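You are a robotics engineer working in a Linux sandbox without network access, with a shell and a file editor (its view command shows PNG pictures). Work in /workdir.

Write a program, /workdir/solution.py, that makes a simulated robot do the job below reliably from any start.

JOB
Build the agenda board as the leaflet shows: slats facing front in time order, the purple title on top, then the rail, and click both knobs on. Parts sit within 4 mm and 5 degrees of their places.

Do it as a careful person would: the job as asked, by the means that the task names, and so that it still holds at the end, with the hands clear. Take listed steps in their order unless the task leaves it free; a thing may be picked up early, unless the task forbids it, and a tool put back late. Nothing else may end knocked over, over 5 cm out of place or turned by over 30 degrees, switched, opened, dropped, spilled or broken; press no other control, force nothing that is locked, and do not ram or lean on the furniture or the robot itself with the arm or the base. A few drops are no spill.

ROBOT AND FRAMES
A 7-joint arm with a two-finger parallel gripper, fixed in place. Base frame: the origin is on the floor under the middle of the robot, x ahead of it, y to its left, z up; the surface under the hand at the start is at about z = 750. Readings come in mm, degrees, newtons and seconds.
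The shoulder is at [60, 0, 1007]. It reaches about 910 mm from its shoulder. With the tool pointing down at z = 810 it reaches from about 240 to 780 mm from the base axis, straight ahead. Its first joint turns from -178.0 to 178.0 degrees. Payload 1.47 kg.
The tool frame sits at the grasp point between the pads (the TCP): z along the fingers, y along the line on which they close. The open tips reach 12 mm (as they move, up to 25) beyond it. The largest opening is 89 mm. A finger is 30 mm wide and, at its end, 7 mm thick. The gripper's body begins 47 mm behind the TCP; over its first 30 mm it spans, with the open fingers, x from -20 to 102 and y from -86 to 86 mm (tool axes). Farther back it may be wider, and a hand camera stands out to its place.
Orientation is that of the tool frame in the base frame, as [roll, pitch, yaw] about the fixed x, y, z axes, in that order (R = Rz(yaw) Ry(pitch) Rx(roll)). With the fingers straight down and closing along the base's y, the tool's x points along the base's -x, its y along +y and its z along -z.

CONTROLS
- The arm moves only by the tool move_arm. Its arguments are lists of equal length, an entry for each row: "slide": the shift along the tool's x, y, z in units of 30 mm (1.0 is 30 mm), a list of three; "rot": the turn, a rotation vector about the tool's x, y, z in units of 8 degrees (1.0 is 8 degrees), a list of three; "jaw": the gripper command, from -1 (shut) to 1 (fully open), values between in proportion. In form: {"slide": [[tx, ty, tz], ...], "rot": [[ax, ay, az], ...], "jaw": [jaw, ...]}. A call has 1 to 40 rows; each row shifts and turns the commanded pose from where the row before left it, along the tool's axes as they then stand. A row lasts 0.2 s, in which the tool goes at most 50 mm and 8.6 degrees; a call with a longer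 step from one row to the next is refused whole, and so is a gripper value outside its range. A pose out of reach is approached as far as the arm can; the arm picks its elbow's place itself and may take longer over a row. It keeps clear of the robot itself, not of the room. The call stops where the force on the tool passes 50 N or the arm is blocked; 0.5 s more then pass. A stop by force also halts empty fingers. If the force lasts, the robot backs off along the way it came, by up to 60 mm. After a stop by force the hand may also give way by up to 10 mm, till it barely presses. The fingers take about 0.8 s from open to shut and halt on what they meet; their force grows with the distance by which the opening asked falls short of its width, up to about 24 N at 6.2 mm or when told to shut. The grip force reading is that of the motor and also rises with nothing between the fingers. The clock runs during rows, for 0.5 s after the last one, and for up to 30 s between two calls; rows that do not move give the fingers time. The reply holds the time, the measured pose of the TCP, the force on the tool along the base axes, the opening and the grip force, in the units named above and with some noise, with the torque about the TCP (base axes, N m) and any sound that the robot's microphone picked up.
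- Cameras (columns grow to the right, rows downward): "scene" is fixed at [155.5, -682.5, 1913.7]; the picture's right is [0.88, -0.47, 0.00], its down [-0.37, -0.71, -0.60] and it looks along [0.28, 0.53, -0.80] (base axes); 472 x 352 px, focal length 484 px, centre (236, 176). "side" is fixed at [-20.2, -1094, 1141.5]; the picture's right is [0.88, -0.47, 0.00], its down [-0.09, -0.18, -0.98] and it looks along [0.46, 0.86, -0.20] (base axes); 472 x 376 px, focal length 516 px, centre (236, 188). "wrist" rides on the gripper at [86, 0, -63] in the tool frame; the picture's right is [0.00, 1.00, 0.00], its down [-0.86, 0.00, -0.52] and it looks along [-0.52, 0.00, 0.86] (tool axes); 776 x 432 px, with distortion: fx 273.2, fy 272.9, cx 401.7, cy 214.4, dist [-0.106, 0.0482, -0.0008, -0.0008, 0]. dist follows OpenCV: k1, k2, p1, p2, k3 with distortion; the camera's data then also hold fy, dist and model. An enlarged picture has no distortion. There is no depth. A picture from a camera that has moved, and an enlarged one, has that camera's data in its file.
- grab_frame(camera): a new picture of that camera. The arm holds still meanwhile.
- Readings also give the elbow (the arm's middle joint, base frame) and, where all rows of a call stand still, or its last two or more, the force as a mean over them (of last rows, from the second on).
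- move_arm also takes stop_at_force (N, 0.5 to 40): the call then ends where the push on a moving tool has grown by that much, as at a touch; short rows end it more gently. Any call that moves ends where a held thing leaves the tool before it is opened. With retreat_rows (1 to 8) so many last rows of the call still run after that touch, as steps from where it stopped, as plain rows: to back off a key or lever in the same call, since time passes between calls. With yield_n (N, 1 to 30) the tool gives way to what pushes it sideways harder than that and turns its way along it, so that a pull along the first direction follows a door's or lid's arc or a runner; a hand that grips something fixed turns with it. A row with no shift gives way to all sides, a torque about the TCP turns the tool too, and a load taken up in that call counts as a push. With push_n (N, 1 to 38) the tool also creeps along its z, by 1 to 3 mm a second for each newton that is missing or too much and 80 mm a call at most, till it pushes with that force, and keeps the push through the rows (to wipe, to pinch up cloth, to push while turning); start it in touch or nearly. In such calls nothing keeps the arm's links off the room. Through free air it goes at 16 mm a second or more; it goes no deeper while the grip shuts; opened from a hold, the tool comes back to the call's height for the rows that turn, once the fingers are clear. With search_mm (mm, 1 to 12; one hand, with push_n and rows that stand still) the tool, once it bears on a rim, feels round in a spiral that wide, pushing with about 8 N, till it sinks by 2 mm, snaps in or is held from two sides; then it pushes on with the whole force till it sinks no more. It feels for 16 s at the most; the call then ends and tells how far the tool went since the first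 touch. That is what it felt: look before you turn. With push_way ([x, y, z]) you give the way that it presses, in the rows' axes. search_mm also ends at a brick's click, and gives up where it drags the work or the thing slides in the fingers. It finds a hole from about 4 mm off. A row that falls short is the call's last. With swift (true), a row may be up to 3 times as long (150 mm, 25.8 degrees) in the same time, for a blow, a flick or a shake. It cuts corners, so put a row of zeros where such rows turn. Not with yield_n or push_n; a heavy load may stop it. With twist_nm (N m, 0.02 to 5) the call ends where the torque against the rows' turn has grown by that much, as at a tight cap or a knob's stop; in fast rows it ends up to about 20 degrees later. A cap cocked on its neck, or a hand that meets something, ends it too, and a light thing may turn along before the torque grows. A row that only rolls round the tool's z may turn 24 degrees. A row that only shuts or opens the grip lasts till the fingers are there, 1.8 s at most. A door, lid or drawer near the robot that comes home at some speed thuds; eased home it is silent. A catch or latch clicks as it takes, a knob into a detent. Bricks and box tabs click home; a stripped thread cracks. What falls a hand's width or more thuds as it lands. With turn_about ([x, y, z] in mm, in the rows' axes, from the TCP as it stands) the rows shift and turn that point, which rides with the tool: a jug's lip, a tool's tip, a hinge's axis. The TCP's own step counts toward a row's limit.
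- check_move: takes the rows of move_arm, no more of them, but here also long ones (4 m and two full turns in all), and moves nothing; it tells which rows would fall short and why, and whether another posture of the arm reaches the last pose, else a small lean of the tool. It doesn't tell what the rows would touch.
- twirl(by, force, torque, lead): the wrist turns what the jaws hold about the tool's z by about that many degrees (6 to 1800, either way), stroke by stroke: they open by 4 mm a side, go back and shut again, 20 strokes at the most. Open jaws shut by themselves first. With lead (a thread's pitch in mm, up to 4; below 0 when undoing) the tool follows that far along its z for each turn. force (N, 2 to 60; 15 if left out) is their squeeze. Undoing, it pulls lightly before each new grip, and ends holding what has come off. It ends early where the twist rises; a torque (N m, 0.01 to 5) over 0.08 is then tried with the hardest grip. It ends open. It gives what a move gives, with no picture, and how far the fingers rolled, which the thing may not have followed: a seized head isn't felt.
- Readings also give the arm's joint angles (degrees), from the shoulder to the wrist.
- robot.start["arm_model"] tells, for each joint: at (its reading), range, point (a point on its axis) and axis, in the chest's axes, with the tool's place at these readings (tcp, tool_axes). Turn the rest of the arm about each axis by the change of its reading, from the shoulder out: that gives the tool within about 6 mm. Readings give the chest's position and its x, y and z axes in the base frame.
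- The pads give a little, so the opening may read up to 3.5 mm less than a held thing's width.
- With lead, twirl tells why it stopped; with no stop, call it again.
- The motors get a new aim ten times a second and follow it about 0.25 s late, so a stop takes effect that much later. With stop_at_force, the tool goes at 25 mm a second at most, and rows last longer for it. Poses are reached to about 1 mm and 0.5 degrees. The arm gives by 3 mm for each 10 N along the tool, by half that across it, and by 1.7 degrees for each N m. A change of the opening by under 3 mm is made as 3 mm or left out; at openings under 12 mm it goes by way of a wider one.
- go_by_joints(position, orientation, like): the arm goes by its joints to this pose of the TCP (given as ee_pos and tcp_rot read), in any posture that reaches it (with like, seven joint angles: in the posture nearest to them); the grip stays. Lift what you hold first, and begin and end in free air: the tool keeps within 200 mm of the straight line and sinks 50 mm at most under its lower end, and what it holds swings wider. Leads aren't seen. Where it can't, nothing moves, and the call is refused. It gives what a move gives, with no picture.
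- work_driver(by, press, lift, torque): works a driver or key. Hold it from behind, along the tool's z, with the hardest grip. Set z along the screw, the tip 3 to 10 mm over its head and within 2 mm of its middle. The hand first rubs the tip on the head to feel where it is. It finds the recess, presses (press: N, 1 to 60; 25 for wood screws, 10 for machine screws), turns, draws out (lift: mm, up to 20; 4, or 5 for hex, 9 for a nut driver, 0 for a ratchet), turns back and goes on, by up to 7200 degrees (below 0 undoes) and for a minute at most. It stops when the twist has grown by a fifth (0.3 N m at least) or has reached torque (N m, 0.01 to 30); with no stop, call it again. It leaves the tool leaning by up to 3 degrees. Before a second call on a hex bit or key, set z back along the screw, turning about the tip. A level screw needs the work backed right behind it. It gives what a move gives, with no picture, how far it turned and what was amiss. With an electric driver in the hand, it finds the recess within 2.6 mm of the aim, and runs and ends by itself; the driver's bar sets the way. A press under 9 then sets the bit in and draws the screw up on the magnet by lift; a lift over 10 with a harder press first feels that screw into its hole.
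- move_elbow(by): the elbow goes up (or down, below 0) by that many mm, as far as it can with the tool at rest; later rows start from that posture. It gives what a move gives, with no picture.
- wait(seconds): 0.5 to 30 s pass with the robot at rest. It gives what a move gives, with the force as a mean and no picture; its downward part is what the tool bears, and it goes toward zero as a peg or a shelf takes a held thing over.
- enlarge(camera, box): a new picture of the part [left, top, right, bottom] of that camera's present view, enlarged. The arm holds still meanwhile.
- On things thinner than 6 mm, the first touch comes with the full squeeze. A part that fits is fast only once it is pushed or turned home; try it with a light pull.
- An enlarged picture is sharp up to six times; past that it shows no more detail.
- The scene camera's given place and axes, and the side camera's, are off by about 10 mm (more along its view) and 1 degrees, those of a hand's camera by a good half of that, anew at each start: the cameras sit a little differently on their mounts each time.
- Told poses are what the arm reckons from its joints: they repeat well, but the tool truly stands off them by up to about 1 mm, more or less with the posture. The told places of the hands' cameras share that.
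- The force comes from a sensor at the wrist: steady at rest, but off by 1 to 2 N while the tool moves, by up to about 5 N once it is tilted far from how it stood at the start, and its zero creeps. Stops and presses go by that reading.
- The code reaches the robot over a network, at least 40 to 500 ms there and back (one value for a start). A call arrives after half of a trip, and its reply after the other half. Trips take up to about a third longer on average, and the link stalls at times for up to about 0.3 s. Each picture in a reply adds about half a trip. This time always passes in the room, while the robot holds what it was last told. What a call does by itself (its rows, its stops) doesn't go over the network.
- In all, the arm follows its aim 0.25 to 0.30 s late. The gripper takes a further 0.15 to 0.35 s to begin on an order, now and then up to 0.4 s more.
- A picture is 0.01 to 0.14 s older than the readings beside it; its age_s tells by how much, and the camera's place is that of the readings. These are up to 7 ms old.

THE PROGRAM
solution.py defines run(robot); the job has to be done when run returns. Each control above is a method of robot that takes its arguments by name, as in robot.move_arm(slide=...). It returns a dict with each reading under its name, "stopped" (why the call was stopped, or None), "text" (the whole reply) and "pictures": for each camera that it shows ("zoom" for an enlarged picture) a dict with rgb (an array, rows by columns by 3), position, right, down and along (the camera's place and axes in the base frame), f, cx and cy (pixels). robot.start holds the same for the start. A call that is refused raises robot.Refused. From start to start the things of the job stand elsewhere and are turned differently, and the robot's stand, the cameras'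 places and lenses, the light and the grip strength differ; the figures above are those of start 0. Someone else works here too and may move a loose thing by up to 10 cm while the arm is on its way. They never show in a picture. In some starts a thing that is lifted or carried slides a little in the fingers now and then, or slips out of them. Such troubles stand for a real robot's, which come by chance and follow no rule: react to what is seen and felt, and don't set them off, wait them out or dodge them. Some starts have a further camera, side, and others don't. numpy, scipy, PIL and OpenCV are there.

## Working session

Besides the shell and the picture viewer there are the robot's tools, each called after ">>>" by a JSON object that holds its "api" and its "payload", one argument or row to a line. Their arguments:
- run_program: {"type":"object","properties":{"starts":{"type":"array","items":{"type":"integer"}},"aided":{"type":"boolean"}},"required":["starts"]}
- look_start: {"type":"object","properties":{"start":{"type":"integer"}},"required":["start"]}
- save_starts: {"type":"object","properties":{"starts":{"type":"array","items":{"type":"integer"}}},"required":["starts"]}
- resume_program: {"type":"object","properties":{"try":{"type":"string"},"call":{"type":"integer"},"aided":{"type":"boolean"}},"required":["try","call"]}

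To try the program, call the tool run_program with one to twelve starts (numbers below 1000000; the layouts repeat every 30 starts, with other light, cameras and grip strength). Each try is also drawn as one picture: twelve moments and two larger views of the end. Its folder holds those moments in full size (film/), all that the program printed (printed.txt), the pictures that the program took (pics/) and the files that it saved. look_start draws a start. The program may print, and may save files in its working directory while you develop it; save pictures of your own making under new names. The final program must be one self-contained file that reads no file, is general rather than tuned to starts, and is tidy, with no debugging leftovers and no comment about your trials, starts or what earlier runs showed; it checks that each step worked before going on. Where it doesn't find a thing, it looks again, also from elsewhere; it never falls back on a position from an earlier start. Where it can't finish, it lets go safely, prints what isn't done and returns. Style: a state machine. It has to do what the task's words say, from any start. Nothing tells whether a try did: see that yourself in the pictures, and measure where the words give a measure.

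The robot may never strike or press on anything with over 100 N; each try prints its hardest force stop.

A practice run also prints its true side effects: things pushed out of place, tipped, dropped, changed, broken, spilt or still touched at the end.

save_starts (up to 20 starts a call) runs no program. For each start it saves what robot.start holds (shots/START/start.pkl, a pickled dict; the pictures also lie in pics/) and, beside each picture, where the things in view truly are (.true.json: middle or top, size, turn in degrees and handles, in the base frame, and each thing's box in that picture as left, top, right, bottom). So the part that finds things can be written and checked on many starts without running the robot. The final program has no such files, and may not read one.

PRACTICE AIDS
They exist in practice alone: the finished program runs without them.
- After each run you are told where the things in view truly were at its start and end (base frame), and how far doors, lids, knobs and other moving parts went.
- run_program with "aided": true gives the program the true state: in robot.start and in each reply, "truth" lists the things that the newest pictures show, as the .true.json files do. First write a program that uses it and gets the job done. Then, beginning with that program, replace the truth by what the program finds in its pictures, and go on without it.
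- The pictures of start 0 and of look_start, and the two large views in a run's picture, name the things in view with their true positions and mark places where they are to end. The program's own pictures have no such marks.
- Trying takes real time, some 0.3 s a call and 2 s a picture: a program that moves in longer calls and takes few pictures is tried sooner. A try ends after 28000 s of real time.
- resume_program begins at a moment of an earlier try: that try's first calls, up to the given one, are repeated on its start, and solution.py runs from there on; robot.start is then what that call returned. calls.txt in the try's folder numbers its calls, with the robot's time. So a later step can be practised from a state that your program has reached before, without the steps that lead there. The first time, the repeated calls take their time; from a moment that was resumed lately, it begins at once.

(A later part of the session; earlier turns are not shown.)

```bash
cd /workdir; grep -n "snap" -B12 -A6 runs/007_start0/log.txt | cut -c1-330 | tail -42; ls runs/007_start0 | head -80 | tr '\n' ' '; cat runs/007_start0/pics/$(ls runs/007_start0/pics | grep json | grep -v true | sed -n 6p)
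```

```text
both.pkl both.png calls.txt film film.png k_done.pkl k_done.png k_lift.pkl k_lift.png k_on.pkl k_on.png k_over.pkl k_over.png k_pre.pkl k_pre.png k_prez.pkl k_prez.png k_side.pkl k_side.png k_side2.pkl k_side2.png log.txt p1_grip.pkl p1_grip.png p1_lift.pkl p1_lift.png p1_over.pkl p1_over.png p1_pre.pkl p1_pre.png p1_prez.pkl p1_prez.png p2_lift.pkl p2_lift.png p2_over.pkl p2_over.png p2_pre.pkl p2_pre.png pics printed.txt r_done.pkl r_done.png r_lift.pkl r_lift.png r_over.pkl r_over.png s_done.pkl s_done.png s_down.pkl s_down.png s_end.pkl s_end.png s_grip.pkl s_grip.png s_in.pkl s_in.png s_lift.pkl s_lift.png s_over.pkl s_over.png s_over2.pkl s_over2.png s_pre.pkl s_pre.png s_side.pkl s_side.png s_side2.pkl s_side2.png solution.py {"position": [671.8, -80.2, 1031.3], "right": [-0.3958, -0.9184, 0.0023], "down": [-0.9014, 0.3889, 0.1902], "along": [-0.1756, 0.0732, -0.9818], "f": 273.2, "cx": 401.7, "cy": 214.4, "fy": 272.9, "dist": [-0.106, 0.0482, -0.0008, -0.0008, 0], "model": "radial", "age_s": 0.037}
```

```bash
cd /workdir; tail -42 runs/007_start0/solution.py | cut -c1-220; tail -32 runs/007_start0/log.txt | cut -c1-260; python3 -c "
import pickle
d=pickle.load(open('runs/007_start0/k_prez.pkl','rb')); print({k:v for k,v in d.items() if k!='rgb'}, d['rgb'].shape)"; grep -l snap runs/*/log.txt runs/*/printed.txt
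```

```text
    def down_by(d,f):
        r=a.go(a.p-UP*d,step=5,stop_at_force=f); log('   ',r['text'].replace('\n',' | ')[:160], [ (k,v) for k,v in r.items() if 'sound' in k or 'hear' in k]); return r
    a.go([450,100,1100],down(-60))
    # post 1 : close along local x, tilt 20
    P=B-30*u(-113.35)
    a.grip(42)
    a.go(P+UP*1030,down(-203.35,20)); a.grab('p1_pre'); a.zoom('p1_prez',P+UP*954,150)
    a.go(P+UP*942); a.grip(0); a.grab('p1_grip')
    a.go(P+UP*1000); a.grab('p1_lift')
    S=PC-106*u(PY)
    a.go(S+UP*990,down(-203.35-74.35,20)); a.zoom('p1_over',S+UP*830,260)
    down_by(52,6); a.grip(42); a.go(a.p+UP*80)
    P=B+30*u(-113.35)
    a.go(P+UP*1030,down(-113.35,0)); a.grab('p2_pre')
    a.go(P+UP*940); a.grip(0); a.go(P+UP*1000); a.grab('p2_lift')
    S=PC+106*u(PY)
    a.go([400,-50,1000],down(-150)); a.go(S+UP*990,down(-187.7)); a.zoom('p2_over',S+UP*830,260)
    down_by(52,6); a.grip(42); a.go(a.p+UP*90)
    a.grab('both')
    # slat
    C=np.array([540,317,0.]); Y=-81.4
    a.grip(20)
    a.go(C+UP*1020,down(Y)); a.go(C+UP*880); a.grab('s_pre')
    a.go(C+27*u(Y)+UP*791); a.grab('s_down'); a.grip(0); a.grab('s_grip')
    a.go(a.p+UP*40); a.grab('s_lift'); a.zoom('s_end',a.p-73*u(Y)*-1-UP*11,130)
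    a.go(a.p*[1,1,0]+UP*1015); a.go(PC+27*u(PY)+UP*1015,down(PY-360)); a.grab('s_over')
    a.go(PC+27*u(PY)+UP*995); a.grab('s_over2'); a.zoom('s_side',PC+UP*930,130,'side')
    down_by(30,4); a.grab('s_in'); down_by(150,6); a.zoom('s_side2',PC+UP*870,130,'side'); a.grip(16); a.go(a.p*[1,1,0]+UP*1030); a.grab('s_done')
    # rack drag
    C=np.array([439,302,0.])
    a.go(C+UP*1020,down(Y)); a.grip(20); a.go(C+UP*791); a.grip(0)
    for i in range(3): a.go(a.p-8*u(Y+90),step=4,stop_at_force=12)
    a.grip(20); a.go(a.p*[1,1,0]+UP*1030)
    # rail
    C=np.array([522.6,-277.2,0]); Y=-61.8
    a.grip(45); a.go([400,-50,1030],down(-150)); a.go(C+UP*900,down(Y-180)); a.go(C-25*u(Y-180)+UP*786); a.grip(0); a.go(a.p+UP*50); a.grab('r_lift')
    a.go([420,-200,1020]); a.go(PC-25*u(PY)+UP*1005,down(PY-360)); a.grab('r_over'); down_by(40,5); a.grip(45); a.go(a.p+UP*60); a.grab('r_done')
    C=np.array([702,-355,0.])
    a.go([450,-250,1030],down(-206,0)); a.go(C+UP*850,down(-206,20)); a.grab('k_pre'); a.zoom('k_prez',C+UP*765,130); a.go(C+UP*778); a.grip(0); a.go(a.p+UP*50); a.grab('k_lift')
    a.go([520,-280,1030]); a.zoom('k_side',a.p,80,'side')
    S=PC-110*u(PY)
    a.go(S+UP*1015,down(-170,20)); a.grab('k_over'); down_by(32,25); a.grab('k_on'); a.grip(45); a.go(a.p+UP*60); a.zoom('k_done',S+UP*970,200); a.zoom('k_side2',S+UP*960,80,'side')
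go 85.5 [ 439.  302. 1020.] [438.6, 301.8, 1020.8] [179.5, 0.0, 98.6] None [-0.3, -0.3, 0.0] [0.06, -0.03, 0.0] 16.0 [15.3, 0.9, 23.6, 107.2, -0.7, 71.6, -59.5]
grip 20 20.0 0.1 [0.1, -0.2, 0.0] [0.03, 0.02, 0.0] [438.6, 301.5, 1020.4]
go 88.9 [439. 302. 791.] [441.4, 302.0, 792.4] [179.6, 0.0, 98.5] None [-0.4, 0.3, 0.1] [-0.02, -0.05, 0.0] 20.0 [17.9, 19.9, 20.7, 124.7, -12.0, 36.9, -51.4]
grip 0 4.8 22.5 [-0.7, -0.3, 0.0] [0.03, -0.04, -0.01] [439.9, 301.6, 791.6]
go 91.9 [431.1 300.8 791. ] [433.5, 301.5, 791.7] [179.4, 0.0, 98.4] None [1.7, 0.5, 0.5] [0.02, -0.08, -0.04] 4.8 [18.1, 18.9, 21.0, 126.4, -11.9, 36.0, -50.9]
go 93.3 [423.2 299.6 791. ] [425.6, 299.7, 791.5] [179.5, 0.0, 98.4] None [1.7, 0.3, 0.2] [0.01, -0.06, -0.05] 4.8 [18.0, 17.8, 21.3, 128.0, -11.5, 35.4, -50.6]
go 94.6 [415.3 298.4 791. ] [417.4, 298.4, 791.7] [179.5, 0.0, 98.4] None [2.0, -0.3, 0.3] [0.04, -0.04, -0.02] 4.8 [18.1, 16.7, 21.6, 129.6, -11.2, 34.9, -50.3]
grip 20 20.0 0.0 [0.1, -0.2, 0.0] [0.03, 0.02, 0.0] [416.6, 298.4, 791.2]
go 98.2 [ 415.3  298.4 1030. ] [414.3, 297.4, 1029.5] [179.4, 0.0, 98.4] None [-0.4, -0.4, 0.2] [0.06, -0.07, -0.01] 20.0 [15.3, -3.9, 24.1, 110.7, 1.4, 72.3, -59.5]
grip 45 44.9 0.1 [-0.3, -0.1, 0.2] [0.02, -0.03, 0.0] [414.6, 297.8, 1029.8]
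go 102.5 [ 400.  -50. 1030.] [398.9, -50.7, 1029.2] [179.9, -0.4, 29.9] None [-1.0, 0.3, -0.1] [-0.05, -0.13, 0.01] 44.9 [-8.6, -26.9, 0.0, 132.4, 0.2, 74.1, -38.6]
go 106.6 [ 522.6 -277.2  900. ] [523.1, -277.4, 901.3] [-179.5, -0.2, -61.8] None [-0.1, -0.1, 0.3] [0.02, -0.02, 0.01] 44.9 [-23.0, 16.7, -8.8, 107.1, 3.4, 55.9, 28.5]
go 108.2 [ 534.4 -299.2  786. ] [536.5, -298.6, 787.0] [-179.5, -0.1, -61.8] None [-0.1, 0.1, -0.4] [-0.01, 0.0, 0.01] 44.9 [-27.0, 30.9, -5.7, 106.4, 4.8, 42.6, 26.4]
grip 0 22.0 24.0 [-0.5, -0.1, 0.1] [-0.02, -0.02, 0.01] [536.6, -298.7, 787.4]
go 112.1 [ 534.4 -299.2  836. ] [534.8, -299.4, 835.9] [-179.6, -0.2, -61.8] None [-0.3, -0.1, -1.5] [-0.02, -0.04, 0.01] 22.0 [-26.6, 25.8, -6.5, 105.3, 4.1, 48.7, 26.8]
go 115.0 [ 420. -200. 1020.] [419.1, -200.0, 1020.1] [-179.5, -0.3, -61.8] None [-0.1, -0.1, -0.9] [0.0, -0.03, -0.01] 22.0 [-22.7, -13.4, -6.0, 122.3, -1.2, 70.5, 33.7]
go 117.6 [ 523.5  102.2 1005. ] [522.7, 102.1, 1006.1] [-179.9, -0.4, -7.9] None [0.0, -0.4, -1.2] [0.03, -0.04, 0.0] 22.0 [-1.2, -0.8, 13.6, 111.5, 0.2, 68.9, 20.2]
go 120.7 [523.5 102.2 965. ] [523.9, 101.9, 978.4] [-179.8, -0.6, -7.8] stopped in row 8: the force on the tool changed by as much as was asked; the commanded pose now lies on the row's line, as far along as the tool got [0.0, -0.5, 0.9] [0.07, 0.21, 0.01] 22.
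    time: 120.7 | ee_pos: [523.9, 101.9, 978.4] | tcp_rot: [-179.8, -0.6, -7.8] | contact_force: [0.0, -0.5, 0.9] | moment: [0.07, 0.21, 0.01] | width: 22.0 | grip_ []
grip 45 45.6 0.1 [0.1, -0.3, -0.3] [0.03, 0.03, 0.01] [523.7, 101.8, 978.4]
go 123.5 [ 523.9  101.9 1038.4] [522.7, 101.7, 1037.8] [-179.7, -0.6, -7.8] None [-0.4, -0.3, -0.5] [0.04, -0.05, 0.0] 45.2 [-1.1, -1.6, 13.3, 107.2, 0.4, 73.8, 19.9]
go 126.5 [ 450. -250. 1030.] [449.8, -250.7, 1030.2] [179.9, -0.1, -25.9] None [-0.3, -0.3, -0.3] [0.02, -0.04, 0.0] 45.6 [-20.8, -3.1, -11.6, 110.0, -0.7, 72.9, -6.3]
go 129.1 [ 702. -355.  850.] [700.8, -355.1, 849.4] [179.7, -19.8, -25.8] None [-0.1, -0.7, -0.7] [0.08, -0.03, 0.03] 45.6 [-23.6, 46.1, -7.9, 76.3, 9.9, 38.3, -8.9]
go 132.5 [ 702. -355.  778.] [701.2, -355.4, 779.7] [179.7, -20.0, -25.8] None [-0.1, -0.3, 0.0] [0.04, -0.01, 0.03] 45.6 [-24.2, 52.7, -6.7, 77.0, 10.8, 30.9, -9.8]
grip 0 24.4 23.4 [-0.5, -0.2, 1.2] [0.04, -0.02, 0.03] [701.5, -355.6, 779.5]
go 136.8 [ 702. -355.  828.] [701.8, -355.3, 827.8] [179.7, -19.9, -25.9] None [-0.3, -0.7, -0.9] [0.08, -0.07, 0.04] 24.4 [-23.8, 48.0, -7.4, 76.8, 10.1, 35.8, -9.1]
go 139.8 [ 520. -280. 1030.] [519.3, -280.3, 1030.1] [179.7, -20.0, -25.9] None [-0.5, -0.6, -0.4] [0.08, -0.07, 0.04] 24.4 [-20.2, -3.0, -11.6, 116.5, 1.6, 46.5, -6.8]
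go 143.3 [ 607.7   90.8 1015. ] [607.1, 91.0, 1014.9] [-179.9, -20.0, 9.8] None [0.1, -0.3, 0.0] [0.06, 0.02, 0.02] 24.4 [0.3, 0.8, 9.1, 114.9, 0.1, 44.3, -0.5]
go 146.2 [607.7  90.8 983. ] [608.8, 90.9, 993.2] [-179.9, -20.9, 9.7] None [-0.7, -0.2, 12.8] [0.01, 0.07, 0.02] 24.4 [0.3, 1.8, 9.1, 117.8, -0.1, 39.6, -0.3]
    time: 146.2 | ee_pos: [608.8, 90.9, 993.2] | tcp_rot: [-179.9, -20.9, 9.7] | contact_force: [-0.7, -0.2, 12.8] | moment: [0.01, 0.07, 0.02] | width: 24.4 | grip []
grip 45 45.2 0.0 [-0.3, -0.1, 0.0] [0.02, -0.03, 0.01] [608.6, 90.6, 992.7]
go 150.1 [ 607.7   90.8 1043. ] [606.8, 90.5, 1042.0] [180.0, -20.1, 9.8] None [-0.3, -0.2, -0.2] [0.03, -0.04, 0.01] 45.2 [0.4, -0.4, 9.0, 111.7, 0.2, 48.5, -0.6]
{'position': array([ 754.3, -380.7,  939. ]), 'right': array([-0.4374, -0.8992,  0.0051]), 'down': array([-0.8818,  0.4302,  0.1931]), 'along': array([-0.1759,  0.08  , -0.9812]), 'f': 1604.8, 'cx': 391.7, 'cy': 2.5, 'age_s': 0.04, 'reading': {'stopped': None, 'text': '5.87 times; it has an f, cx and cy of its own', '5.87 times; it has an f, cx and cy of its own': ''}} (436, 776, 3)
runs/008_start0/log.txt
```

```bash
cd /workdir; tail -22 runs/008_start0/solution.py | cut -c1-220; grep -n "snap" -B7 -A4 runs/008_start0/log.txt | cut -c1-420 | head -40
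```

```text
        u,v=project(pic,P)[0]
        h=w*H/W
        u=np.clip(u,w/2,W-w/2); v=np.clip(v,h/2,H-h/2)
        return s.save(name,s.r.enlarge(camera=cam,box=[int(u-w/2),int(v-h/2),int(u+w/2),int(v+h/2)]),'zoom')
    def view(s,P,yaw,tilt,d,off=0):
        R=down(yaw,tilt); a=R@Rot.from_euler('y',off,degrees=True).as_matrix()@CAMA
        return s.go(np.array(P)-a*d-R@CAMP,R)
UP=np.array([0,0,1.])
def run(robot):
    log(robot.start['text'], list(robot.start))
    r=robot.wait(seconds=0.5)
    p,R=pose_of(r)
    def side(n):
        z=robot.enlarge(camera='side',box=[232,128,312,192])['pictures']['zoom']['rgb']; cv2.imwrite(n+'.png',z[:,:,::-1])
    for i in range(6):
        r=robot.move_arm(slide=[list(R.T@(-UP*2)/30)],rot=[[0,0,0]],jaw=[-1])
        log({k:v for k,v in r.items() if k not in('text','pictures','joint angles','elbow','chest position','chest axes')})
    r=robot.move_arm(slide=[list(R.T@(UP*18)/30)],rot=[[0,0,0]],jaw=[-1]);log(r['text'])
    r=robot.move_arm(slide=[list(R.T@(UP*4)/30)],rot=[[0,0,0]],jaw=[-1]);log(r['ee_pos'],r['contact_force'])
    r=robot.move_arm(slide=[list(R.T@(UP*4)/30)],rot=[[0,0,0]],jaw=[-1]);log(r['ee_pos'],r['contact_force'])
    r=robot.move_arm(slide=[[0,0,0]],rot=[[0,0,0]],jaw=[0])
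    r=robot.move_arm(slide=[list(R.T@(UP*45)/30)],rot=[[0,0,0]],jaw=[0])
6-width: 24.4
7-grip_force: 23.5
8-joint angles: [0.3, 1.8, 9.1, 117.8, -0.1, 39.6, -0.3]
9-elbow: [120.8, 8.8, 1298.0]
10-joints allow a turn about the tool's z of: [170.0, -170.0]
11-chest position: [-0.4, -0.0, 1007.1]
12-chest axes: [[1.0, 0.0, 0.0003], [0.0, 1.0, 0.0], [-0.0003, 0.0, 1.0]] ['stopped', 'text', 'time', 'ee_pos', 'tcp_rot', 'contact_force', 'moment', 'width', 'grip_force', 'joint angles', 'elbow', "joints allow a turn about the tool's z of", 'chest position', 'chest axes', 'pictures', 'arm_model']
13:{'stopped': None, 'time': 148.8, 'ee_pos': [608.8, 91.0, 992.4], 'tcp_rot': [-179.9, -21.0, 9.8], 'contact_force': [-0.8, -0.5, 14.5], 'moment': [-0.03, 0.01, 0.03], 'width': 24.4, 'grip_force': 24.2, "joints allow a turn about the tool's z of": [170.0, -170.0], 'heard': 'snap'}
14-{'stopped': None, 'time': 149.9, 'ee_pos': [609.4, 91.2, 992.5], 'tcp_rot': [180.0, -21.1, 9.7], 'contact_force': [-0.9, -0.5, 16.1], 'moment': [-0.02, 0.04, 0.03], 'width': 24.4, 'grip_force': 23.7, "joints allow a turn about the tool's z of": [170.0, -170.0]}
15-{'stopped': None, 'time': 151.0, 'ee_pos': [609.9, 91.1, 992.5], 'tcp_rot': [-180.0, -21.3, 9.8], 'contact_force': [-1.2, -0.2, 18.4], 'moment': [0.01, 0.02, 0.02], 'width': 24.4, 'grip_force': 23.8, "joints allow a turn about the tool's z of": [170.0, -170.0]}
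16-{'stopped': None, 'time': 152.1, 'ee_pos': [610.0, 91.2, 992.3], 'tcp_rot': [180.0, -21.5, 9.8], 'contact_force': [-1.1, -0.3, 20.5], 'moment': [0.01, 0.01, 0.03], 'width': 24.4, 'grip_force': 23.5, "joints allow a turn about the tool's z of": [170.0, -170.0]}
17-{'stopped': None, 'time': 153.2, 'ee_pos': [610.0, 91.1, 991.6], 'tcp_rot': [-179.9, -21.6, 9.7], 'contact_force': [-1.0, 0.1, 21.9], 'moment': [0.03, 0.03, 0.01], 'width': 24.4, 'grip_force': 23.5, "joints allow a turn about the tool's z of": [170.0, -170.0]}
```

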